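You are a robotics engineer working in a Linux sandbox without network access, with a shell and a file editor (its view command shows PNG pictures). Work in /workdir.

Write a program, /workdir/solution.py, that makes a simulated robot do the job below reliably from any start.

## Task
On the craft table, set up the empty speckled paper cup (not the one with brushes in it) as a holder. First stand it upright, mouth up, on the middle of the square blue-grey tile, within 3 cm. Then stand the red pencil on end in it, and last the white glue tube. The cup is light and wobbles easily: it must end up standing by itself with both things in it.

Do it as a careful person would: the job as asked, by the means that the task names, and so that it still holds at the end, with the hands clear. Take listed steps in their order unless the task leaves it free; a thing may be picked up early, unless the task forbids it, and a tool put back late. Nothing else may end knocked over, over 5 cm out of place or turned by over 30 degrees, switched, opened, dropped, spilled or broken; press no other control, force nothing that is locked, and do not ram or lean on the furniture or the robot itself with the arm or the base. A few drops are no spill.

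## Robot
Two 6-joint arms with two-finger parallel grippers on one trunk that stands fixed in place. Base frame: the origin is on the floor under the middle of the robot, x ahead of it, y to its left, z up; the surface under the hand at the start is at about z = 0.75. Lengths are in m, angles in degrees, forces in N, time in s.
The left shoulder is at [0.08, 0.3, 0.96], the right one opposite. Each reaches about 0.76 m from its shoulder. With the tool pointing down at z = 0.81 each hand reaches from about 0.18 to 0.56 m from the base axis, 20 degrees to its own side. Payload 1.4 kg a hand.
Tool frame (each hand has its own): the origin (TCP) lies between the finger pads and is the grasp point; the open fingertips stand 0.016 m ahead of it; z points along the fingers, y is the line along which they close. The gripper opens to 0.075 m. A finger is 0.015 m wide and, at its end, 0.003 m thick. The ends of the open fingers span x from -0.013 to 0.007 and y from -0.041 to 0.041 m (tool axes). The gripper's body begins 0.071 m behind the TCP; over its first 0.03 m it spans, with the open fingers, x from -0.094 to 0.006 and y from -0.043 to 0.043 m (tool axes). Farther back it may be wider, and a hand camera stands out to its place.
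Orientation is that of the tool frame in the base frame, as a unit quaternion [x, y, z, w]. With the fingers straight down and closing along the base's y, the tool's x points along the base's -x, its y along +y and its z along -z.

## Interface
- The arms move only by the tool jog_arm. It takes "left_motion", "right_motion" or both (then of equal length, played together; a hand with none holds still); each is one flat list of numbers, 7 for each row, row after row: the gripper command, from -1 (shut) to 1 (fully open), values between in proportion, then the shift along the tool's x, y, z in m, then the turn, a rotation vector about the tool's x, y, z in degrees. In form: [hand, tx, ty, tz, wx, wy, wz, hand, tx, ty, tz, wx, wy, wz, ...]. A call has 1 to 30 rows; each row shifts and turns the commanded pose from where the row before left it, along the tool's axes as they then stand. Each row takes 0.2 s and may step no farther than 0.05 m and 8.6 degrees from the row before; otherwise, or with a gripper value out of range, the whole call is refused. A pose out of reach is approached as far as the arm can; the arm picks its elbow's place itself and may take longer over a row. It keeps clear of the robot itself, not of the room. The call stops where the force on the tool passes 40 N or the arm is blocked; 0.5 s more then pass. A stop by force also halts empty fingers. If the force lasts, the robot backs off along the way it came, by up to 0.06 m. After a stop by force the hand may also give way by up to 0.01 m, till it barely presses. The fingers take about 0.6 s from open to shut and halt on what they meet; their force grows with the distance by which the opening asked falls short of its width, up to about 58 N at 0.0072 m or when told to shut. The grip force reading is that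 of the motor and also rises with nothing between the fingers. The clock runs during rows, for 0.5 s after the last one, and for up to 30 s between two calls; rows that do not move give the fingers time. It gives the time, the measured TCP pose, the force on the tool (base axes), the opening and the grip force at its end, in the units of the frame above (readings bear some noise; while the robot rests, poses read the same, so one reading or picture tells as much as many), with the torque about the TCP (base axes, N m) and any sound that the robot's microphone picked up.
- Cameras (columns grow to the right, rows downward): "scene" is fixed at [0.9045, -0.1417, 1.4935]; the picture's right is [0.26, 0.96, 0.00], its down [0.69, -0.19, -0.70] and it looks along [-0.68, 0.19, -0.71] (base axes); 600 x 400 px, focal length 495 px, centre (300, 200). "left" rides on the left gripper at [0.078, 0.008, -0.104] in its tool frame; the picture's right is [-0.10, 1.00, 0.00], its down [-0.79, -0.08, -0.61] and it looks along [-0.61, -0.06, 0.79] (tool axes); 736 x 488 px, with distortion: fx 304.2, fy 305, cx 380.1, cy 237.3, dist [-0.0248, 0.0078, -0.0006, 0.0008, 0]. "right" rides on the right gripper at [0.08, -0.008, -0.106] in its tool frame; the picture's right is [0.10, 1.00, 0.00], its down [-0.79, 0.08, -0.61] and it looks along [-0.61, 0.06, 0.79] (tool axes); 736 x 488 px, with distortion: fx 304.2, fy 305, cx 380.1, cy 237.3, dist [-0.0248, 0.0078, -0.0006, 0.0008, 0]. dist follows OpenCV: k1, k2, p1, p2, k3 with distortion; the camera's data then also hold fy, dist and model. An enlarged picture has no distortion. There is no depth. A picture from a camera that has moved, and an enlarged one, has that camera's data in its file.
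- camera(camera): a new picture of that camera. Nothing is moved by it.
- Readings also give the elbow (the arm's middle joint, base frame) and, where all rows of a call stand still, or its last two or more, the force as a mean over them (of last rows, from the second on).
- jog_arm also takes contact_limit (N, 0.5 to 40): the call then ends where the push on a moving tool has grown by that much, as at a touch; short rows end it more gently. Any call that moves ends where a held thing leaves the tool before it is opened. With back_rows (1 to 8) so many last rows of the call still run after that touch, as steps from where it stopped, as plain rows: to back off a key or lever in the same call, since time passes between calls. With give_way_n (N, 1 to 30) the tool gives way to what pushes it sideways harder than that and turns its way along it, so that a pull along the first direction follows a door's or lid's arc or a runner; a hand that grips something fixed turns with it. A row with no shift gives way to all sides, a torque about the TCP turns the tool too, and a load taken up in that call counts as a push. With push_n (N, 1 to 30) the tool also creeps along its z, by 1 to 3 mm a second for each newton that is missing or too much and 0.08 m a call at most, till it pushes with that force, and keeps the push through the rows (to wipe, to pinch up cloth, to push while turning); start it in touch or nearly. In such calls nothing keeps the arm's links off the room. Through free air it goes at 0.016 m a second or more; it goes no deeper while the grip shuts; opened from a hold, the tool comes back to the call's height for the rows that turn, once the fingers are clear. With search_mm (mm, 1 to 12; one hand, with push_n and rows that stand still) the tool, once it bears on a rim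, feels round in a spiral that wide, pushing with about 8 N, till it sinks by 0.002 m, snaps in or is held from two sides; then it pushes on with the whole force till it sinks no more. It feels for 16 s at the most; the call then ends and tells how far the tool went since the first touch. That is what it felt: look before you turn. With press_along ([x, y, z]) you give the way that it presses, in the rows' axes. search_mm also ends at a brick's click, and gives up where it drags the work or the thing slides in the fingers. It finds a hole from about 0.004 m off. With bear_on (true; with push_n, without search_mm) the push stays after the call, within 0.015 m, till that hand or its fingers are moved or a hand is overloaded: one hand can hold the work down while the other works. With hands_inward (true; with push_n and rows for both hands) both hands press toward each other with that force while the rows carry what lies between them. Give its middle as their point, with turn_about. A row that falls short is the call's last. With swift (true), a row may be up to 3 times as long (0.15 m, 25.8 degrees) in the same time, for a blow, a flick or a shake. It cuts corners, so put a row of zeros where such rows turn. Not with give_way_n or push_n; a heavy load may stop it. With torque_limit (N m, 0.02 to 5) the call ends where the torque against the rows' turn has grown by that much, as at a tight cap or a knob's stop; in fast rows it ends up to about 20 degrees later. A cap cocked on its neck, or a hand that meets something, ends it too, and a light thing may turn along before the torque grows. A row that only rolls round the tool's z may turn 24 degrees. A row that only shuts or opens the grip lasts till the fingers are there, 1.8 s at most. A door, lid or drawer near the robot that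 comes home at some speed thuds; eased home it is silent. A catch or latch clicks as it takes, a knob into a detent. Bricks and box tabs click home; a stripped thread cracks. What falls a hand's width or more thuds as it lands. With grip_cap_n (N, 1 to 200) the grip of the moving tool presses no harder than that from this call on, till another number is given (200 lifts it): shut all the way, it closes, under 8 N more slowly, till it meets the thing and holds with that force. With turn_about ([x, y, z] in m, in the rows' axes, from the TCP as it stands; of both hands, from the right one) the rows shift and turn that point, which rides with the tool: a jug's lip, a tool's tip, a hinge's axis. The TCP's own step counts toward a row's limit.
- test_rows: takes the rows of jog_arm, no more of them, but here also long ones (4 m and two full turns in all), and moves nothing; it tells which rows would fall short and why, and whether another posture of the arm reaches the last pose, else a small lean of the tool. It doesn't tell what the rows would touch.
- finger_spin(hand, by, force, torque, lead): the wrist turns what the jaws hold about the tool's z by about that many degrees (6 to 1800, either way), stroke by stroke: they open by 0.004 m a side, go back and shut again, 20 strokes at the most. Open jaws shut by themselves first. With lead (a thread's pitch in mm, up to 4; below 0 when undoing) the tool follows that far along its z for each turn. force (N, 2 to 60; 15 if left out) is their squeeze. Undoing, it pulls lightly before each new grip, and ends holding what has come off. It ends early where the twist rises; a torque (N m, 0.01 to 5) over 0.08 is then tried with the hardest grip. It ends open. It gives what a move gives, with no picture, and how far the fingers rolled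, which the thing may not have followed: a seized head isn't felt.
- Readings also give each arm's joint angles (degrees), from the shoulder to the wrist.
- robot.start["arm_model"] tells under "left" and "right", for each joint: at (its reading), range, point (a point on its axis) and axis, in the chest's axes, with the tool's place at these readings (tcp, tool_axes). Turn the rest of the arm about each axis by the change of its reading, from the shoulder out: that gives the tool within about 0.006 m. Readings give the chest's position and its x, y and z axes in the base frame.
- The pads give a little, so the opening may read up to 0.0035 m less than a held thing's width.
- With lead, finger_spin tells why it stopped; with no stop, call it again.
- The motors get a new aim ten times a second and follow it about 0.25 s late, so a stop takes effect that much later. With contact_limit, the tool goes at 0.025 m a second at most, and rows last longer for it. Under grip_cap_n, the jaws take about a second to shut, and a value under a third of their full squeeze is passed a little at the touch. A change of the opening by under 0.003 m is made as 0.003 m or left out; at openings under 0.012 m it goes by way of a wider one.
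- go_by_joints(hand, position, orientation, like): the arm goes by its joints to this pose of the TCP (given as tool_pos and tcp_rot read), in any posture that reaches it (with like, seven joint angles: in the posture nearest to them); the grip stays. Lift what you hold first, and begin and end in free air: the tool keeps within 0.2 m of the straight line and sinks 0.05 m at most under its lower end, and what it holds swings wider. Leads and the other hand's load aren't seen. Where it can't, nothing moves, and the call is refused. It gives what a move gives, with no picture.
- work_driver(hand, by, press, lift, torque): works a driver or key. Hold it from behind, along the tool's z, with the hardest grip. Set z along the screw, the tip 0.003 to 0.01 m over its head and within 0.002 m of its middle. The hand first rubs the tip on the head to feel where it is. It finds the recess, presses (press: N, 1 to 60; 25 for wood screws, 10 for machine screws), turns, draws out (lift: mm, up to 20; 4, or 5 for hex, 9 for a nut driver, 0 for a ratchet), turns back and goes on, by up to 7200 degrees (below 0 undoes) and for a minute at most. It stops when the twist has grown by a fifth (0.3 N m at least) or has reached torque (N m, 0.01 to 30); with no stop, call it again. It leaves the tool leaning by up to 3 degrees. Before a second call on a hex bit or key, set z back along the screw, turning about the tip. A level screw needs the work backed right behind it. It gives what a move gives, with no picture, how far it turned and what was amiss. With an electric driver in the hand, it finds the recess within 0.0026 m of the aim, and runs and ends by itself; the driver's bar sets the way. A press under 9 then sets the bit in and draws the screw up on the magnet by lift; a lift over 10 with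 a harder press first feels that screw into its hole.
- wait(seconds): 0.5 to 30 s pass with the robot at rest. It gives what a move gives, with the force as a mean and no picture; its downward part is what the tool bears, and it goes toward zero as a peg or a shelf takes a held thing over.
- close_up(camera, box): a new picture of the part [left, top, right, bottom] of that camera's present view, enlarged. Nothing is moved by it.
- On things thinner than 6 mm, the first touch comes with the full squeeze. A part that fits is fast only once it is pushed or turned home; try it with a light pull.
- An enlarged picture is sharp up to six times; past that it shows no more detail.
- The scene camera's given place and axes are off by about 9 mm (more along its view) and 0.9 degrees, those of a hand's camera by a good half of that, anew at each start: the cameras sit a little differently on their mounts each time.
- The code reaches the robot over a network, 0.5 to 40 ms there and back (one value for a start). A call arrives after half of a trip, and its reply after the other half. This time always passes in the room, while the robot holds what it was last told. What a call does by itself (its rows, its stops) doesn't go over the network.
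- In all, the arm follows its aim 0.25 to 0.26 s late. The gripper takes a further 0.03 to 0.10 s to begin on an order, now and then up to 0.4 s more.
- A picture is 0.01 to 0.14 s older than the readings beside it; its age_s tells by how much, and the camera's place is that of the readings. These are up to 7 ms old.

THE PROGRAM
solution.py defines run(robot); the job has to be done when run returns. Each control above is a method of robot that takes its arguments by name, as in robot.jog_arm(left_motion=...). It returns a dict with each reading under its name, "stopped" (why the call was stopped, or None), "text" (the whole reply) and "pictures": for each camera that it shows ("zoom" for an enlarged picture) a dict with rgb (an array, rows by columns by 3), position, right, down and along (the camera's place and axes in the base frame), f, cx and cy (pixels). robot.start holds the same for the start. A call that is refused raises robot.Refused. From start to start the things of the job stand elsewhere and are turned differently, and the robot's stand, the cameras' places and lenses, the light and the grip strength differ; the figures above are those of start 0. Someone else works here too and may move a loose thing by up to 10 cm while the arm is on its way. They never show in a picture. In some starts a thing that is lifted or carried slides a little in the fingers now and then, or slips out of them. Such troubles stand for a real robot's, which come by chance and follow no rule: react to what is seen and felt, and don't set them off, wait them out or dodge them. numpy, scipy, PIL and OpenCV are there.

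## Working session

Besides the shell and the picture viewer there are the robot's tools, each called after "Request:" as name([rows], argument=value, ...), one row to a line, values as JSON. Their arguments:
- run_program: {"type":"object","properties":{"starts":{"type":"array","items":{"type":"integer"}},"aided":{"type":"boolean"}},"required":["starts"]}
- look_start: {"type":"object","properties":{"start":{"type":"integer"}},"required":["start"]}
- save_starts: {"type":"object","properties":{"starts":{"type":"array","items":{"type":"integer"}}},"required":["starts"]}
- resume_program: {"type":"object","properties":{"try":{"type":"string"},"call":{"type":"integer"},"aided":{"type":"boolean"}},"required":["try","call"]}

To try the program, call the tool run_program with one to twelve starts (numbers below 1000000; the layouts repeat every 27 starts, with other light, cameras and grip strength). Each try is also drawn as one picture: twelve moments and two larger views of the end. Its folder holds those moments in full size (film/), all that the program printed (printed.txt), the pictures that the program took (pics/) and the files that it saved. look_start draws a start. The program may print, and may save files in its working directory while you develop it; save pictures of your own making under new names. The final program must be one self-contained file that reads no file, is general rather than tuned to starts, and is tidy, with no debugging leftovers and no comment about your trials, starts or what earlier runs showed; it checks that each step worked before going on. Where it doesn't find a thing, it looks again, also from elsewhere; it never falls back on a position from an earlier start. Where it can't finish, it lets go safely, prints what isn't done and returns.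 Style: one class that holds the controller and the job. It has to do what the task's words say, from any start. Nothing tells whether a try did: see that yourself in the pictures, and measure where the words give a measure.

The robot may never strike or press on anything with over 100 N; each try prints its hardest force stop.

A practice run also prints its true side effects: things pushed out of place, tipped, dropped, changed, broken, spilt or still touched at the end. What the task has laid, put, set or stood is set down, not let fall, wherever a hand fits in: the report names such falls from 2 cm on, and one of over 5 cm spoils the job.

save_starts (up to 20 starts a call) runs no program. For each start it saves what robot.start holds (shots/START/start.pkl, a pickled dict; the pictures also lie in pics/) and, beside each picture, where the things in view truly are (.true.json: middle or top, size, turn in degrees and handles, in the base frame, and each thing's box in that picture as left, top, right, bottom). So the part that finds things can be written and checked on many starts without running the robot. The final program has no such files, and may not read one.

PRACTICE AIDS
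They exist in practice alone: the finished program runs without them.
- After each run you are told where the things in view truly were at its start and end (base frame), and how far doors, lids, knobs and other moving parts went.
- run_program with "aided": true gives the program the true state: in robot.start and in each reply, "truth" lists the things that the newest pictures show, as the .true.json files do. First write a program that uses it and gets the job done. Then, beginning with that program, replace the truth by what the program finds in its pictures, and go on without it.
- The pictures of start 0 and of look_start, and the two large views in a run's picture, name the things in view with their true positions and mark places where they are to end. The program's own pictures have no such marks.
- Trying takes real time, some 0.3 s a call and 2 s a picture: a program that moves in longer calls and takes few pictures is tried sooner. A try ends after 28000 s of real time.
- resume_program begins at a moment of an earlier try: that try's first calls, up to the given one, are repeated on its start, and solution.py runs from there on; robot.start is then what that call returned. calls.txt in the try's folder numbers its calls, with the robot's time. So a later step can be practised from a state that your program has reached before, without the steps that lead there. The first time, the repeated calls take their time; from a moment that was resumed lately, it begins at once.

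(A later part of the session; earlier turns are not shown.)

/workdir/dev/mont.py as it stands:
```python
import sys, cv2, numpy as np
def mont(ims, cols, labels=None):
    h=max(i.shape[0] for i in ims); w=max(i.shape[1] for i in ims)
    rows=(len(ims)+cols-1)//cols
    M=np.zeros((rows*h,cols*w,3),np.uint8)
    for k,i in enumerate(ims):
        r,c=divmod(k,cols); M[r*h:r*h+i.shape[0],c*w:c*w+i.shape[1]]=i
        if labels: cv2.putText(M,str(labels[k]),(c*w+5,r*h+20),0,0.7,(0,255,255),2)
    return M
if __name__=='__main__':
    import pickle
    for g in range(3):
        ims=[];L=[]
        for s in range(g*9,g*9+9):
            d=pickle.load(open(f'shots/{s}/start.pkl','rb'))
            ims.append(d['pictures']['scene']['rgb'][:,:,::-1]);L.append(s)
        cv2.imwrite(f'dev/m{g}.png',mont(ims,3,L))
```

Request:
run_program(starts=[1], aided=true)

```text
start 1: the program ran to its end; ended at 25 s after 47 calls; force stops 0; side effects: none; picture: runs/003_start1/film.png
truly, at the start (base frame, m): paper cup middle [0.602, 0.018, 0.806], turned -90.0 degrees; work tile top [0.42, 0.0, 0.756], turned -90.0 degrees; pencil middle [0.391, 0.195, 0.754], turned -174.0 degrees; glue tube middle [0.441, -0.147, 0.756], turned -86.0 degrees; mobile phone middle [0.377, -0.349, 0.755], turned -83.0 degrees; clay cat charm middle [0.46, -0.29, 0.757], turned -90.0 degrees; unpainted heart middle [0.434, 0.3, 0.754], turned -80.0 degrees; unpainted bear middle [0.371, 0.26, 0.754], turned -75.0 degrees; unpainted bear middle [0.351, 0.33, 0.754], turned -110.0 degrees; yellow swivel ring middle [0.455, -0.267, 0.752], turned to -0.0 degrees (shut -100.0, open 100.0); phone side button middle [0.412, -0.384, 0.755], slid to -0.0 (shut 0.0, open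 0.001); unpainted heart middle [0.449, 0.366, 0.754], turned -125.0 degrees; bear key charm middle [0.446, -0.217, 0.754], turned -90.0 degrees; acrylic clay roller middle [0.41, 0.443, 0.762], turned -87.0 degrees; clay star bead middle [0.462, -0.166, 0.754], turned -91.0 degrees; case snap tab middle [0.57, -0.202, 0.817], turned to -0.0 degrees (shut 0.0, open 25.0)
truly, at the end (base frame, m): paper cup middle [0.602, 0.018, 0.806], turned -90.0 degrees; work tile top [0.42, 0.0, 0.756], turned -90.0 degrees; pencil middle [0.391, 0.195, 0.754], turned -174.0 degrees; glue tube middle [0.441, -0.147, 0.756], turned -86.0 degrees; mobile phone middle [0.377, -0.349, 0.755], turned -83.0 degrees; unpainted heart middle [0.434, 0.3, 0.754], turned -80.0 degrees; unpainted bear middle [0.371, 0.26, 0.754], turned -75.0 degrees; unpainted bear middle [0.351, 0.33, 0.754], turned -110.0 degrees; clay cat charm middle [0.46, -0.29, 0.757], turned -90.0 degrees; yellow swivel ring middle [0.455, -0.267, 0.752], turned to -0.0 degrees (shut -100.0, open 100.0); phone side button middle [0.412, -0.384, 0.755], slid to -0.0 (shut 0.0, open 0.001); unpainted heart middle [0.449, 0.366, 0.754], turned -125.0 degrees; bear key charm middle [0.446, -0.217, 0.754], turned -90.0 degrees; acrylic clay roller middle [0.41, 0.443, 0.762], turned -87.0 degrees; clay star bead middle [0.462, -0.166, 0.754], turned -91.0 degrees; case snap tab middle [0.57, -0.202, 0.817], turned to -0.0 degrees (shut 0.0, open 25.0)
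truly, parts that move: yellow swivel ring turns from -100 (shut) to 100 (open) degrees: -0 at the start, -0 to -0 on the way, -0 at the end; phone side button slides from 0 (shut) to 1 (open) mm: -0 at the start, -0 to -0 on the way, -0 at the end; case snap tab turns from 0 (shut) to 25 (open) degrees: -0 at the start, -0 to -0 on the way, -0 at the end; case lid turns from 0 (shut) to 136 (open) degrees: 136.2 at the start, 136.2 to 136.2 on the way, 136.2 at the end; blue clasp gate turns from 0 (shut) to 28 (open) degrees: -0 at the start, -0 to -0 on the way, -0 at the end; blue swivel ring turns from 0 (shut) to 360 (open) degrees: -0 at the start, -0 to -0 on the way, -0 at the end; charm clasp turns from 0 (shut) to 360 (open) degrees: 0 at the start, 0 to 0 on the way, 0 at the end; chain link turns from -100 (shut) to 100 (open) degrees: -0 at the start, -0 to -0 on the way, -0 at the end
1, -0.048, 0.123] [39.9, 27.7, 0.0, 82.8, 54.4, 89.7, -0.3] [-7.0, 4.5, -2.1] None []
want [0.3939 0.0045 0.9   ] [ 0.085  0.993 -0.007  0.087]
gbj t 10.7 [0.3928, 0.0059, 0.9029] [0.084, 0.993, -0.011, 0.086] [40.4, 41.0, 0.0, 65.5, 64.8, 94.7, 30.3] [-7.1, 6.4, -1.8] None []
want [0.4109 0.0249 0.9   ] [ 0.57   0.817 -0.05   0.071]
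gbj t 11.8 [0.4102, 0.0246, 0.9025] [0.571, 0.816, -0.047, 0.073] [39.3, 41.2, 0.0, 65.2, 64.8, 85.3, -30.3] [2.7, -2.1, 1.6] None []
want [0.3282 0.0765 0.95  ] [ 0.332  0.918 -0.074  0.204]
gbj t 13.1 [0.3307, 0.0759, 0.9486] [0.331, 0.919, -0.074, 0.199] [39.5, 4.8, 0.0, 107.5, 43.1, 89.6, -0.2] [5.0, -2.7, 1.9] None []
refused it found no way there; nothing moved
want [ 0.3951 -0.0091  0.9   ] [-0.175  0.981  0.015  0.086]
gbj t 14.3 [0.3943, -0.0075, 0.9031] [-0.174, 0.981, 0.013, 0.084] [40.9, 43.5, 0.0, 61.1, 70.4, 98.4, 60.7] [-6.9, 6.6, -0.9] None []
want [0.4245 0.0261 0.9   ] [ 0.762  0.642 -0.067  0.056]
gbj t 15.8 [0.4243, 0.0253, 0.9027] [0.763, 0.641, -0.065, 0.059] [38.7, 43.9, 0.0, 60.4, 70.5, 81.4, -60.9] [4.6, -5.1, 2.6] None []
refused it found no way there; nothing moved
refused it found no way there; nothing moved
refused it found no way there; nothing moved
want [ 0.3789 -0.0343  0.92  ] [-0.338  0.932  0.044  0.123]
gbj t 18.2 [0.3772, -0.0336, 0.9213] [-0.34, 0.931, 0.05, 0.124] [39.8, 27.7, 0.0, 82.6, 54.4, 89.5, -0.2] [-5.1, -4.3, -1.8] None []
want [ 0.4109 -0.0249  0.9   ] [-0.57   0.817  0.05   0.071]
gbj t 19.1 [0.4095, -0.0256, 0.9026] [-0.569, 0.818, 0.048, 0.074] [39.2, 40.9, 0.0, 65.7, 64.6, 85.1, -30.1] [-6.9, -6.9, -1.8] None []
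want [ 0.3939 -0.0045  0.9   ] [-0.085  0.993  0.007  0.087]
gbj t 20.2 [0.394, -0.0055, 0.9025] [-0.084, 0.993, 0.009, 0.087] [40.4, 41.2, 0.0, 65.2, 64.7, 95.0, 30.3] [-2.2, -2.3, -0.4] None []
want [ 0.3282 -0.0765  0.95  ] [-0.332  0.918  0.074  0.204]
gbj t 21.4 [0.3293, -0.0763, 0.9483] [-0.331, 0.919, 0.072, 0.202] [39.8, 4.3, 0.0, 108.1, 42.7, 90.2, 0.1] [4.0, 2.8, 1.9] None []
refused it found no way there; nothing moved
want [ 0.4245 -0.0261  0.9   ] [-0.762  0.642  0.067  0.056]
gbj t 22.7 [0.4232, -0.0274, 0.9029] [0.762, -0.642, -0.064, -0.057] [38.6, 43.5, 0.0, 61.1, 70.4, 81.6, -60.8] [-7.5, -4.2, -2.2] None []
want [0.3951 0.0091 0.9   ] [ 0.175  0.981 -0.015  0.086]
gbj t 24.2 [0.3948, 0.0083, 0.9029] [0.175, 0.981, -0.013, 0.083] [40.9, 43.9, 0.0, 60.4, 70.8, 98.4, 60.8] [-6.2, -6.2, -2.5] None []
refused it found no way there; nothing moved
taken
```

```bash
cd /workdir; ls runs/003_start1 runs/003_start1/pics | head -80; head -50 runs/003_start1/printed.txt | cut -c1-420; head -20 runs/003_start1/calls.txt | cut -c1-200
```

```text
runs/003_start1:
calls.txt
film
film.png
log.pkl
pics
printed.txt
solution.py

runs/003_start1/pics:
000_left.json
000_left.png
000_right.json
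000_right.png
000_scene.json
000_scene.png
018_left.json
018_left.png
021_left.json
021_left.png
023_left.json
023_left.png
025_left.json
025_left.png
028_left.json
028_left.png
031_left.json
031_left.png
037_right.json
037_right.png
039_right.json
039_right.png
041_right.json
041_right.png
044_right.json
044_right.png
047_right.json
047_right.png
049_right.json
049_right.png
['Refused', 'start']
t: 0.7
left_tool_pos: [0.392, 0.3035, 0.9136]
left_tcp_rot: [-0.001, 1.0, 0.004, -0.015]
left_ft_force: [-2.1, 0.0, -3.4]
left_torque: [-0.02, -0.05, 0.01]
left_width: 0.0749
left_gripper_force: 0.0
left_joint angles: [-0.3, 25.8, 0.0, 88.3, 67.6, 90.5, -0.3]
left_elbow: [0.1951, 0.301, 1.1982]
right_tool_pos: [0.3962, -0.3006, 0.8841]
right_tcp_rot: [0.001, 1.0, 0.003, -0.002]
right_ft_force: [-0.5, 0.1, 0.1]
right_torque: [-0.01, 0.0, 0.0]
right_width: 0.0749
right_gripper_force: 0.0
right_joint angles: [-0.3, 26.8, 0.0, 93.4, 60.0, 89.7, -0.2]
right_elbow: [0.1991, -0.3009, 1.1959]
left joints allow a turn about the tool's z of: [120.0, -120.0]
chest position: [0.0001, 0.0002, 0.9602]
chest axes: [[1.0, 0.0, 0.0], [0.0, 1.0, 0.0], [0.0, 0.0, 1.0]]
dict_keys(['stopped', 'text', 't', 'left_tool_pos', 'left_tcp_rot', 'left_ft_force', 'left_torque', 'left_width', 'left_gripper_force', 'left_joint angles', 'left_elbow', 'right_tool_pos', 'right_tcp_rot', 'right_ft_force', 'right_torque', 'right_width', 'right_gripper_force', 'right_joint angles', 'right_elbow', "left joints allow a turn about the tool's z of", 'chest position', 'chest axes', 'truth', 'pictures'])
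up t 0.7 [0.392, 0.3035, 0.9136] [-0.001, 1.0, 0.004, -0.015] [-0.3, 25.8, 0.0, 88.3, 67.6, 90.5, -0.3] [-2.1, 0.0, -3.4] None []
zero t 1.4 [0.3922, 0.3033, 0.9141] [-0.001, 1.0, 0.004, -0.014] [-0.3, 25.7, 0.0, 88.3, 67.6, 90.5, -0.2] [1.1, 0.3, -1.2] None []
zero t 2.2 [0.3923, 0.3033, 0.9141] [-0.001, 1.0, 0.004, -0.014] [-0.3, 25.7, 0.0, 88.3, 67.6, 90.5, -0.2] [1.0, 0.0, -2.0] None []
zero t 2.9 [0.3922, 0.3034, 0.914] [-0.001, 1.0, 0.004, -0.014] [-0.3, 25.7, 0.0, 88.3, 67.6, 90.5, -0.2] [1.5, 0.0, -2.1] None []
2mm t 3.6 [0.3918, 0.3032, 0.915] [-0.001, 1.0, 0.004, -0.015] [-0.3, 25.7, 0.0, 88.1, 67.9, 90.5, -0.2] [0.4, -0.3, -1.8] None []
2mm t 4.3 [0.3919, 0.3031, 0.9178] [0.0, 1.0, 0.004, -0.014] [-0.3, 25.5, 0.0, 87.7, 68.4, 90.5, -0.2] [2.9, 0.1, -1.4] None []
2mm t 5.0 [0.3921, 0.303, 0.9196] [0.0, 1.0, 0.004, -0.015] [-0.2, 25.5, 0.0, 87.2, 68.9, 90.5, -0.2] [0.1, 0.5, -2.6] None []
2mm t 5.8 [0.3925, 0.3037, 0.9218] [-0.001, 1.0, 0.004, -0.014] [-0.4, 25.5, 0.0, 86.8, 69.3, 90.5, -0.3] [0.5, 0.1, -2.1] None []
2mm y t 6.5 [0.3929, 0.3045, 0.9218] [-0.002, 1.0, 0.004, -0.013] [-0.5, 25.5, 0.0, 86.7, 69.2, 90.5, -0.3] [-0.5, 0.3, -2.2] None []
2mm y t 7.2 [0.3926, 0.3056, 0.9222] [-0.001, 1.0, 0.004, -0.014] [-0.6, 25.5, 0.0, 86.7, 69.4, 90.5, -0.6] [-3.2, -0.7, -1.5] None []
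2mm y t 7.9 [0.3926, 0.3076, 0.9223] [-0.001, 1.0, 0.004, -0.014] [-1.0, 25.5, 0.0, 86.7, 69.4, 90.5, -0.9] [-1.4, -0.1, -2.5] None []
2mm y t 8.6 [0.3926, 0.3093, 0.9224] [-0.001, 1.0, 0.004, -0.014] [-1.2, 25.5, 0.0, 86.7, 69.4, 90.5, -1.1] [0.5, -0.4, -1.8] None []
{'stopped': None, 'text': 'left hand would fall short: row 1 (row 1: joint 4 at its end (1 is at the shoulder); short by 0.401 m and 0.0 degrees; no clear posture reaches the last pose from here)', 'left hand would fall short': 'row 1 (row 1: joint 4 at its end (1 is at the shoulder); short by 0.401 m and 0.0 degrees; no clear posture reaches the last pose from here)', 'truth': [{'name': 'paper cup', 'centre': [0.602
{'name': 'work tile', 'top': [0.42, 0.0, 0.756], 'size': [0.14, 0.14], 'yaw': -90.0}
refused it found no way there; nothing moved
refused it found no way there; nothing moved
want [0.3789 0.0343 0.92  ] [ 0.338  0.932 -0.044  0.123]
gbj t 9.8 [0.3769, 0.0343, 0.9209] [0.341, 0.931, -0.048, 0.123] [39.9, 27.7, 0.0, 82.8, 54.4, 89.7, -0.3] [-7.0, 4.5, -2.1] None []
want [0.3939 0.0045 0.9   ] [ 0.085  0.993 -0.007  0.087]
gbj t 10.7 [0.3928, 0.0059, 0.9029] [0.084, 0.993, -0.011, 0.086] [40.4, 41.0, 0.0, 65.5, 64.8, 94.7, 30.3] [-7.1, 6.4, -1.8] None []
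want [0.4109 0.0249 0.9   ] [ 0.57   0.817 -0.05   0.071]
gbj t 11.8 [0.4102, 0.0246, 0.9025] [0.571, 0.816, -0.047, 0.073] [39.3, 41.2, 0.0, 65.2, 64.8, 85.3, -30.3] [2.7, -2.1, 1.6] None []
want [0.3282 0.0765 0.95  ] [ 0.332  0.918 -0.074  0.204]
gbj t 13.1 [0.3307, 0.0759, 0.9486] [0.331, 0.919, -0.074, 0.199] [39.5, 4.8, 0.0, 107.5, 43.1, 89.6, -0.2] [5.0, -2.7, 1.9] None []
refused it found no way there; nothing moved
want [ 0.3951 -0.0091  0.9   ] [-0.175  0.981  0.015  0.086]
gbj t 14.3 [0.3943, -0.0075, 0.9031] [-0.174, 0.981, 0.013, 0.084] [40.9, 43.5, 0.0, 61.1, 70.4, 98.4, 60.7] [-6.9, 6.6, -0.9] None []
want [0.4245 0.0261 0.9   ] [ 0.762  0.642 -0.067  0.056]
1 0.7 s jog_arm
2 1.4 s jog_arm
3 2.2 s jog_arm
4 2.9 s jog_arm
5 3.6 s jog_arm
6 4.3 s jog_arm
7 5.0 s jog_arm
8 5.8 s jog_arm
9 6.5 s jog_arm
10 7.2 s jog_arm
11 7.9 s jog_arm
12 8.6 s jog_arm
13 8.6 s test_rows
14 9.8 s go_by_joints
15 9.8 s camera
16 10.7 s go_by_joints
17 10.7 s camera
18 11.8 s go_by_joints
19 11.8 s camera
20 13.1 s go_by_joints
```

```bash
cd /workdir; cat > dev/mm.py <<'E'
import sys,cv2
sys.path.insert(0,'/workdir/dev')
from mont import mont
out=sys.argv[1]; cols=int(sys.argv[2]); sc=float(sys.argv[3]); fs=sys.argv[4:]
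ims=[cv2.resize(cv2.imread(f),None,fx=sc,fy=sc,interpolation=cv2.INTER_AREA) for f in fs]
cv2.imwrite(out,mont(ims,cols,[f.split('/')[-1][:-4] for f in fs]))
E
python3 dev/mm.py dev/m0.png 2 1 runs/003_start1/pics/{018_left,025_left,037_right,041_right}.png
```

```text
(no output)
```

View /workdir/dev/m0.png

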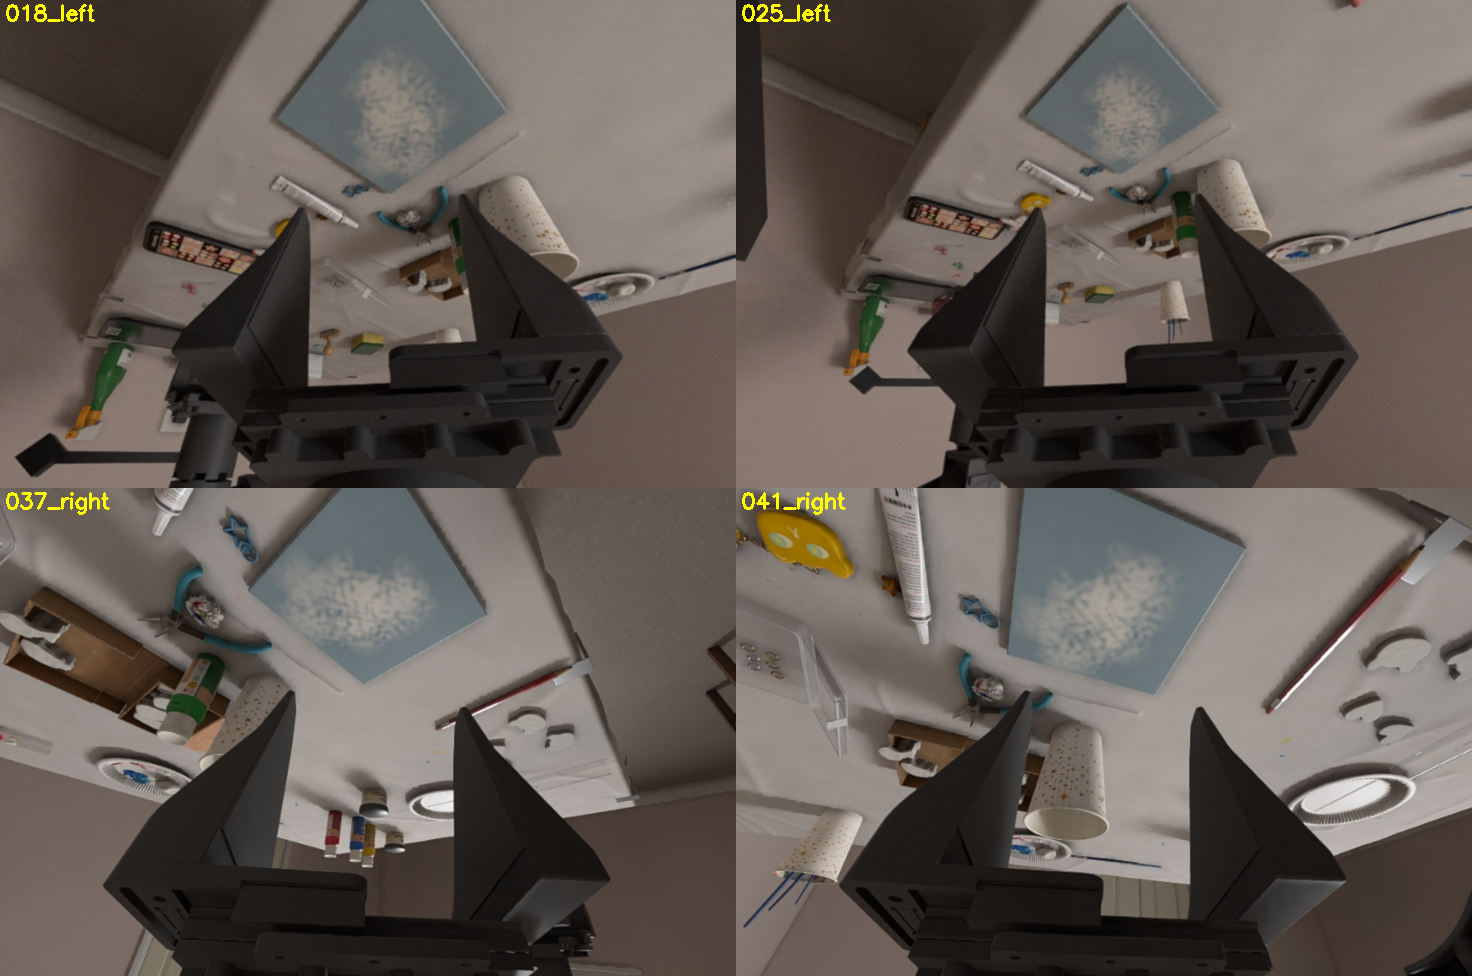

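```bash
cd /workdir; cat > dev/cam.py <<'E'
import numpy as np, cv2
from scipy.spatial.transform import Rotation as Rot
from scipy.optimize import least_squares
from scipy import ndimage as ndi
class Cam:
    def __init__(s,pic):
        s.p=np.array(pic['position'],float); s.R=Rot.from_matrix(np.array([pic['right'],pic['down'],pic['along']]).T).as_matrix()
        s.K=np.array([[pic['f'],0,pic['cx']],[0,pic.get('fy',pic['f']),pic['cy']],[0,0,1.]])
        rgb=pic['rgb']
        if pic.get('dist') is not None: rgb=cv2.undistort(rgb,s.K,np.array(pic['dist'],float))
        s.rgb=rgb
    def proj(s,X,d=None):
        p,R=s.p,s.R
        if d is not None: p=p+d[:3]; R=Rot.from_rotvec(d[3:]).as_matrix()@R
        c=(np.asarray(X)-p)@R
        return c[...,:2]/c[...,2:]*[s.K[0,0],s.K[1,1]]+s.K[:2,2]
def samp(im,uv): return ndi.map_coordinates(im,[uv[...,1],uv[...,0]],order=1,mode='nearest')
def tile_edges(c,yaw,eye,n=25):
    a=np.radians(yaw); P=[];N=[]
    for k in range(4):
        nn=np.array([np.cos(a+k*np.pi/2),np.sin(a+k*np.pi/2),0]); t=np.array([-nn[1],nn[0],0])
        m=np.array(c)+0.07*nn
        if (eye-m)@nn>0: m=m-[0,0,0.006]
        P.append(m+np.linspace(-.062,.062,n)[:,None]*t); N.append(np.tile(t,(n,1))); 
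    return np.vstack(P),np.vstack(N)
def fit_tile_cam(cam,c,yaw):
    f=cv2.GaussianBlur(cam.rgb.astype(np.float32),(0,0),1.0)
    b=(f[...,2]-f[...,0])/(f.sum(2)+30)
    d=np.zeros(6)
    for rad in [40,25,12,6,4,3]:
        P,T=tile_edges(c,yaw,cam.p+d[:3])
        uv=cam.proj(P,d); t=cam.proj(P+1e-3*T,d)-uv; t/=np.linalg.norm(t,axis=1)[:,None]
        n=np.c_[t[:,1],-t[:,0]]; n*=np.sign(((uv-cam.proj(np.array(c),d))*n).sum(1))[:,None]
        o=np.arange(-rad,rad+.01,.25); q=uv[:,None]+o[None,:,None]*n[:,None]
        g=samp(b,q-n[:,None])-samp(b,q+n[:,None])
        g[(q[...,0]<4)|(q[...,1]<4)|(q[...,0]>731)|(q[...,1]>483)]=0
        k=g.argmax(1); ok=g.max(1)>0.02; tg=q[np.arange(len(k)),k]
        fn=lambda d:np.r_[((cam.proj(P,d)-tg)*n).sum(1)[ok],d[:3]*10,d[3:]]
        r=least_squares(fn,d,loss='cauchy',f_scale=rad/8); d=r.x
    return d,np.median(np.abs(r.fun)),ok.reshape(4,-1).sum(1)
E
cat > dev/a.py <<'E'
import sys,pickle; sys.path.insert(0,'dev')
from cam import *
np.set_printoptions(precision=1,suppress=True,linewidth=170)
log=pickle.load(open('runs/003_start1/log.pkl','rb'))
for h,p,q,r,pic in log:
    cam=Cam(pic); d,res,ok=fit_tile_cam(cam,[0.42,0,0.756],-90)
    Rt=Rot.from_quat(r[h+'_tcp_rot']).as_matrix(); tcp=np.array(r[h+'_tool_pos'])
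    dt=cam.p+d[:3]+Rot.from_rotvec(d[3:]).apply(tcp-cam.p)-tcp
    print(h,np.array(r[h+'_joint angles'])[[0,1,3,4,5,6]],'dcam',d[:3]*1e3,'drot base',np.degrees(d[3:]),'tool',np.degrees(d[3:])@Rt,'dtcp',dt*1e3,round(res,2),ok)
E
python3 dev/a.py
```

```text
left [39.9 27.7 82.8 54.4 89.7 -0.3] dcam [ -4.  -13.8 -13. ] drot base [-0.6 -2.5  0.1] tool [-1.1 -2.3  0.2] dtcp [ -0.4 -14.5  -8.9] 0.13 [25 16 20 20]
left [40.4 41.  65.5 64.8 94.7 30.3] dcam [ -2.7  -9.6 -15.5] drot base [-0.6 -2.7  0.4] tool [ 0.  -2.7 -0.4] dtcp [  1.6  -9.8 -10.8] 0.21 [25 17 24 16]
left [ 39.3  41.2  65.2  64.8  85.3 -30.3] dcam [ -6.2 -10.7 -13. ] drot base [-0.9 -2.4  0.3] tool [-2.  -1.7  0.1] dtcp [ -1.9 -11.9 -10.4] 0.19 [25 17 12 23]
left [ 39.5   4.8 107.5  43.1  89.6  -0.2] dcam [ -2.5 -14.7 -11.6] drot base [-0.7 -2.6  0.4] tool [-1.2 -2.5  0.1] dtcp [  0.9 -14.8  -6.7] 0.02 [23 16 25 25]
left [40.9 43.5 61.1 70.4 98.4 60.7] dcam [ -2.9  -0.7 -14.2] drot base [-1.9 -2.8  0.2] tool [ 2.7 -2.  -0.7] dtcp [  1.4  -3.3 -10.4] 0.22 [24 17 25 20]
left [ 38.7  43.9  60.4  70.5  81.4 -60.9] dcam [ -7.7  -9.9 -10.3] drot base [-0.8 -2.2  0.2] tool [-2.3 -0.4  0.2] dtcp [ -3.9 -11.3  -9.7] 0.19 [25 15 13 25]
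right [39.8 27.7 82.6 54.4 89.5 -0.2] dcam [  7.8   5.8 -22.3] drot base [ 0.7 -2.7  4.6] tool [-0.  -2.5 -4.7] dtcp [  5.5  12.6 -17.9] 0.03 [19 17 25 20]
right [ 39.2  40.9  65.7  64.6  85.1 -30.1] dcam [  7.4   7.2 -23. ] drot base [ 1.7 -2.2  4.5] tool [ 0.6 -2.4 -4.7] dtcp [  3.4  11.9 -19.2] 0.24 [ 9 17 25 23]
right [40.4 41.2 65.2 64.7 95.  30.3] dcam [  3.6  -1.6 -24.3] drot base [ 0.3 -2.6  4.2] tool [-0.6 -2.6 -4.1] dtcp [  5.7   5.8 -19.7] 0.22 [22 17 25 15]
right [ 39.8   4.3 108.1  42.7  90.2   0.1] dcam [ 10.9   8.4 -19.3] drot base [-0.2 -3.2  4. ] tool [ 0.4 -2.3 -4.5] dtcp [  8.6  14.  -14.9] 0.05 [25 17 25 25]
right [ 38.6  43.5  61.1  70.4  81.6 -60.8] dcam [  0.7  11.1 -22.3] drot base [ 2.3 -2.5  4.4] tool [ 2.  -1.9 -4.8] dtcp [ -2.6  12.8 -19.7] 0.06 [14 13 25 25]
right [40.9 43.9 60.4 70.8 98.4 60.8] dcam [ -0.3  -9.4 -23.4] drot base [ 1.  -2.2  4.4] tool [-2.4 -1.7 -4.1] dtcp [  4.8  -0.5 -20.1] 0.21 [25 17 25 20]
```

```bash
cd /workdir; cat > dev/a.py <<'E'
import sys,pickle; sys.path.insert(0,'dev')
from cam import *
from mont import mont
np.set_printoptions(precision=1,suppress=True,linewidth=170)
ims=[]
for s in range(8):
  d=pickle.load(open(f'shots/{s}/start.pkl','rb'))
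  for h in ['left','right']:
    cam=Cam(d['pictures'][h]); Rt=Rot.from_quat(d[h+'_tcp_rot']).as_matrix(); tcp=np.array(d[h+'_tool_pos'])
    print(s,h,(cam.p-tcp)@Rt*1e3,np.degrees(Rot.from_matrix(Rt.T@cam.R).as_rotvec()),d[h+'_width'],cam.K[0,0],d['pictures'][h]['dist'][0])
    if s<3:
      for sg in (-1,1):
        uv=cam.proj(tcp+Rt@[0.007,sg*0.0375,0.016]); u,v=uv.round().astype(int)
        im=cv2.resize(cam.rgb[v-30:v+40,u-30:u+30,::-1],None,fx=4,fy=4,interpolation=cv2.INTER_CUBIC)
        im=(255*(im/255.)**0.6).astype(np.uint8)
        for X in [[0.007,sg*0.0375,0.016],[-0.013,sg*0.0375,0.016],[0,sg*0.0375,0]]:
            w=cam.proj(tcp+Rt@X); cv2.circle(im,tuple(((w-[u-30,v-30]+.5)*4).astype(int)),2,(0,0,255),-1)
        ims.append(im)
cv2.imwrite('dev/m0.png',mont(ims,4))
E
python3 dev/a.py
```

```text
0 left [  78.     7.7 -103.9] [-28.5 -31.4  91.8] 0.0749 304.2 -0.0248
0 right [  78.8   -8.6 -105.9] [-30.6 -27.8  81.1] 0.0749 304.2 -0.0248
1 left [  79.4    7.4 -105.9] [-28.5 -31.4  91.7] 0.0749 304.2 -0.0248
1 right [  80.1   -6.8 -106.3] [-30.6 -27.7  81.1] 0.0749 304.2 -0.0248
2 left [  79.1    8.  -106.2] [-28.5 -31.4  91.8] 0.075 304.2 -0.0248
2 right [  80.8   -7.6 -106.2] [-30.7 -27.6  81.1] 0.075 304.2 -0.0248
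3 left [  79.4    7.5 -106.3] [-28.4 -31.4  91.8] 0.075 304.2 -0.0248
3 right [  80.6   -6.7 -105.8] [-30.5 -27.7  81. ] 0.075 304.2 -0.0248
4 left [  79.3    7.2 -106. ] [-28.3 -31.3  91.7] 0.0749 304.2 -0.0248
4 right [  80.1   -7.2 -106.4] [-30.5 -27.6  81.1] 0.0749 304.2 -0.0248
5 left [  80.3    7.4 -106.2] [-28.5 -31.5  91.7] 0.075 304.2 -0.0248
5 right [  78.3   -6.9 -105.6] [-30.5 -27.9  81.1] 0.075 304.2 -0.0248
6 left [  79.6    7.8 -106.1] [-28.5 -31.3  91.8] 0.075 304.2 -0.0248
6 right [  78.9   -9.  -106.1] [-30.6 -27.6  81.1] 0.075 304.2 -0.0248
7 left [  79.3    7.4 -106.3] [-28.4 -31.4  91.9] 0.0749 304.2 -0.0248
7 right [  79.2   -6.  -106. ] [-30.6 -27.7  81.2] 0.0749 304.2 -0.0248
```

View /workdir/dev/m0.png

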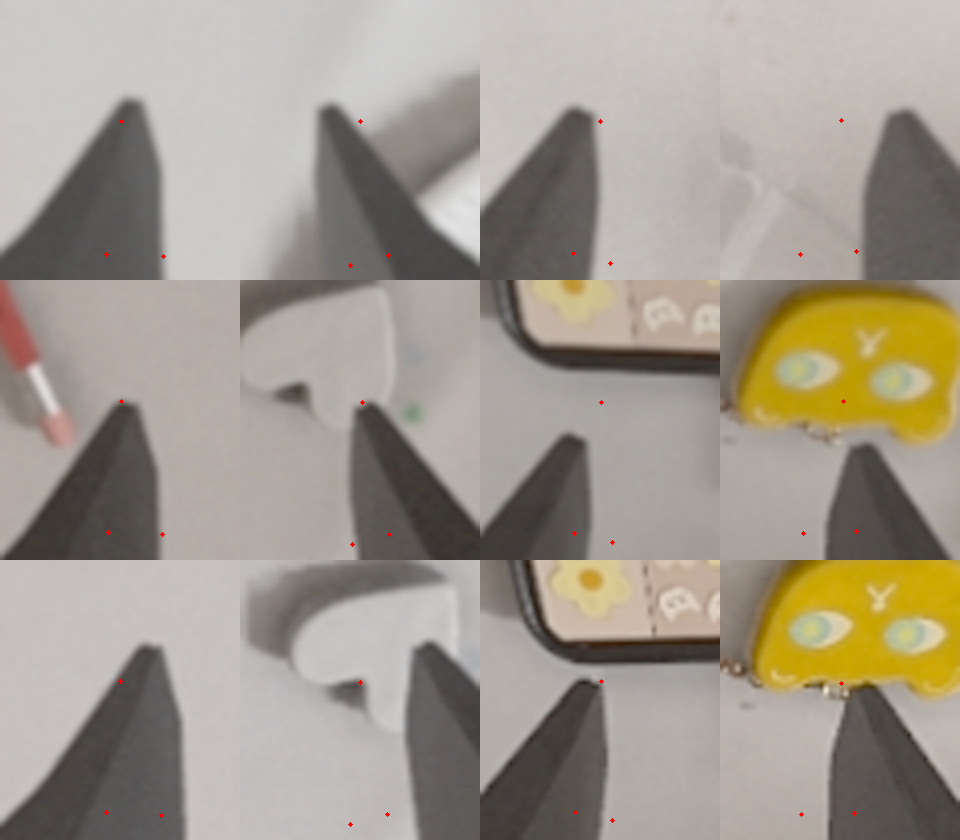

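```bash
cd /workdir; cat > solution.py <<'E'
import numpy as np, pickle, time
from scipy.spatial.transform import Rotation as Rot
def pose(head,tilt,roll=0):
    return (Rot.from_euler('z',head,degrees=True)*Rot.from_euler('y',180-tilt,degrees=True)*Rot.from_euler('z',roll,degrees=True))
def run(robot):
    log=[]
    T={t['name']:t for t in robot.start['truth']}
    def go(h,p,R):
        try: r=robot.go_by_joints(hand=h,position=list(map(float,p)),orientation=R.as_quat().tolist())
        except robot.Refused as e:
            print('refused',h,p,e); return None
        return r
    def shot(tag,c,r,box=None):
        q=robot.camera(camera=c) if box is None else robot.close_up(camera=c,box=box)
        log.append((tag,c,{k:v for k,v in r.items() if k!='truth'},list(q['pictures'].values())[0]))
    go('left',[0.39,0.3,0.95],pose(0,10)); go('right',[0.39,-0.3,0.95],pose(0,10))
    go('left',[0.37,0.12,0.87],pose(0,0))
    r=go('right',[0.40,-0.06,0.99],pose(90,52)); shot('side','right',r)
    r=robot.jog_arm(left_motion=[-1,0,0,0,0,0,0]); shot('side shut','right',r); shot('shut','left',r)
    r=go('left',[0.37,0.12,0.87],pose(-90,0)); shot('front shut','right',r)
    r=robot.jog_arm(left_motion=[1,0,0,0,0,0,0]); shot('front','right',r)
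    go('left',[0.39,0.3,0.95],pose(0,10))
    g=np.array(T['glue tube']['centre'])
    go('right',g+[0,0,0.15],pose(0,10))
    r=go('right',g+[0.03,0,0.05],pose(0,0)); shot('tube','right',r); shot('tubez','right',r,[200,0,560,240])
    go('right',g+[0,0,0.15],pose(0,10))
    r=go('right',g+[0,0.03,0.05],pose(90,20)); shot('tubes','right',r); shot('tubesz','right',r,[200,0,560,240])
    go('right',g+[0,0,0.15],pose(0,10))
    go('right',[0.39,-0.3,0.95],pose(0,10))
    c=np.array(T['paper cup']['centre'])
    r=go('left',c+[-0.06,0.04,0.10],pose(-30,40)); shot('cup','left',r); shot('cupz','left',r,[200,0,560,240])
    r=go('left',c+[-0.06,0.04,0.03],pose(-30,50)); shot('cup2','left',r)
    pickle.dump(log,open('log.pkl','wb'))
E
```

```text
(no output)
```

Request:
run_program(starts=[1], aided=true)

```text
start 1: the program ran to its end; ended at 18 s after 28 calls; force stops 0; side effects: none; picture: runs/004_start1/film.png
truly, at the start (base frame, m): paper cup middle [0.602, 0.018, 0.806], turned -90.0 degrees; work tile top [0.42, 0.0, 0.756], turned -90.0 degrees; pencil middle [0.391, 0.195, 0.754], turned -174.0 degrees; glue tube middle [0.441, -0.147, 0.756], turned -86.0 degrees; mobile phone middle [0.377, -0.349, 0.755], turned -83.0 degrees; clay cat charm middle [0.46, -0.29, 0.757], turned -90.0 degrees; unpainted heart middle [0.434, 0.3, 0.754], turned -80.0 degrees; unpainted bear middle [0.371, 0.26, 0.754], turned -75.0 degrees; unpainted bear middle [0.351, 0.33, 0.754], turned -110.0 degrees; yellow swivel ring middle [0.455, -0.267, 0.752], turned to -0.0 degrees (shut -100.0, open 100.0); phone side button middle [0.412, -0.384, 0.755], slid to -0.0 (shut 0.0, open 0.001); unpainted heart middle [0.449, 0.366, 0.754], turned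 -125.0 degrees; bear key charm middle [0.446, -0.217, 0.754], turned -90.0 degrees; acrylic clay roller middle [0.41, 0.443, 0.762], turned -87.0 degrees; clay star bead middle [0.462, -0.166, 0.754], turned -91.0 degrees; case snap tab middle [0.57, -0.202, 0.817], turned to -0.0 degrees (shut 0.0, open 25.0)
truly, at the end (base frame, m): paper cup middle [0.602, 0.018, 0.806], turned -90.0 degrees; work tile top [0.42, 0.0, 0.756], turned -90.0 degrees; pencil middle [0.391, 0.195, 0.754], turned -174.0 degrees; glue tube middle [0.441, -0.147, 0.756], turned -86.0 degrees; bottle cap middle [0.612, -0.054, 0.841], turned -43.0 degrees; paint bottle middle [0.612, -0.054, 0.796], turned -43.0 degrees; jewellery pliers middle [0.571, -0.076, 0.754], turned -90.0 degrees; glazed work tile middle [0.42, 0.0, 0.753], turned -90.0 degrees; crumpled tissue middle [0.543, -0.089, 0.757]; blue swivel ring middle [0.467, -0.09, 0.752], turned to -0.0 degrees (shut 0.0, open 360.0); pliers handle middle [0.554, -0.109, 0.754], turned to -0.0 degrees (shut 0.0, open 34.0); oval clay blank middle [0.682, -0.056, 0.778], turned -94.0 degrees; blue clasp gate middle [0.455, -0.097, 0.752], turned to -0.0 degrees (shut 0.0, open 28.0); box flap middle [0.72, 0.007, 0.777], turned to -0.0 degrees (shut 178.0, open 0.0); mobile phone middle [0.377, -0.349, 0.755], turned -83.0 degrees; star key clasp middle [0.461, -0.102, 0.752], turned -90.0 degrees
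truly, parts that move: yellow swivel ring turns from -100 (shut) to 100 (open) degrees: -0 at the start, -0 to -0 on the way, -0 at the end; phone side button slides from 0 (shut) to 1 (open) mm: -0 at the start, -0 to -0 on the way, -0 at the end; case snap tab turns from 0 (shut) to 25 (open) degrees: -0 at the start, -0 to -0 on the way, -0 at the end; blue swivel ring turns from 0 (shut) to 360 (open) degrees: -0 at the start, -0 to -0 on the way, -0 at the end; blue clasp gate turns from 0 (shut) to 28 (open) degrees: -0 at the start, -0 to -0 on the way, -0 at the end; pliers handle turns from 0 (shut) to 34 (open) degrees: -0 at the start, -0 to -0 on the way, -0 at the end; case lid turns from 0 (shut) to 136 (open) degrees: 136.2 at the start, 136.2 to 136.2 on the way, 136.2 at the end; chain link turns from -100 (shut) to 100 (open) degrees: -0 at the start, -0 to -0 on the way, -0 at the end
```

```bash
cd /workdir; cat runs/004_start1/printed.txt; cat > dev/a.py <<'E'
import sys,pickle; sys.path.insert(0,'dev')
from cam import *
from mont import mont
log=pickle.load(open('runs/004_start1/log.pkl','rb'))
for l in log: print(l[0],l[3]['rgb'].shape,l[3]['f'],l[2]['left_width'])
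g=lambda im:(255*(im[:,:,::-1]/255.)**0.65).astype(np.uint8)
cv2.imwrite('dev/m0.png',mont([g(l[3]['rgb']) for l in [log[0],log[2],log[3],log[4]]],2))
cv2.imwrite('dev/m1.png',mont([l[3]['rgb'][:,:,::-1] for l in log[5:] if l[0]!='tubes'],2))
E
python3 dev/a.py
```

```text
side (488, 736, 3) 304.2 0.0749
side shut (488, 736, 3) 304.2 0.0
shut (488, 736, 3) 304.2 0.0
front shut (488, 736, 3) 304.2 0.0
front (488, 736, 3) 304.2 0.0749
tube (488, 736, 3) 304.2 0.0749
tubez (486, 736, 3) 607.8 0.0749
tubes (488, 736, 3) 304.2 0.0749
tubesz (486, 736, 3) 607.8 0.0749
cup (488, 736, 3) 304.2 0.0749
cupz (486, 736, 3) 607.8 0.0749
cup2 (488, 736, 3) 304.2 0.0749
```

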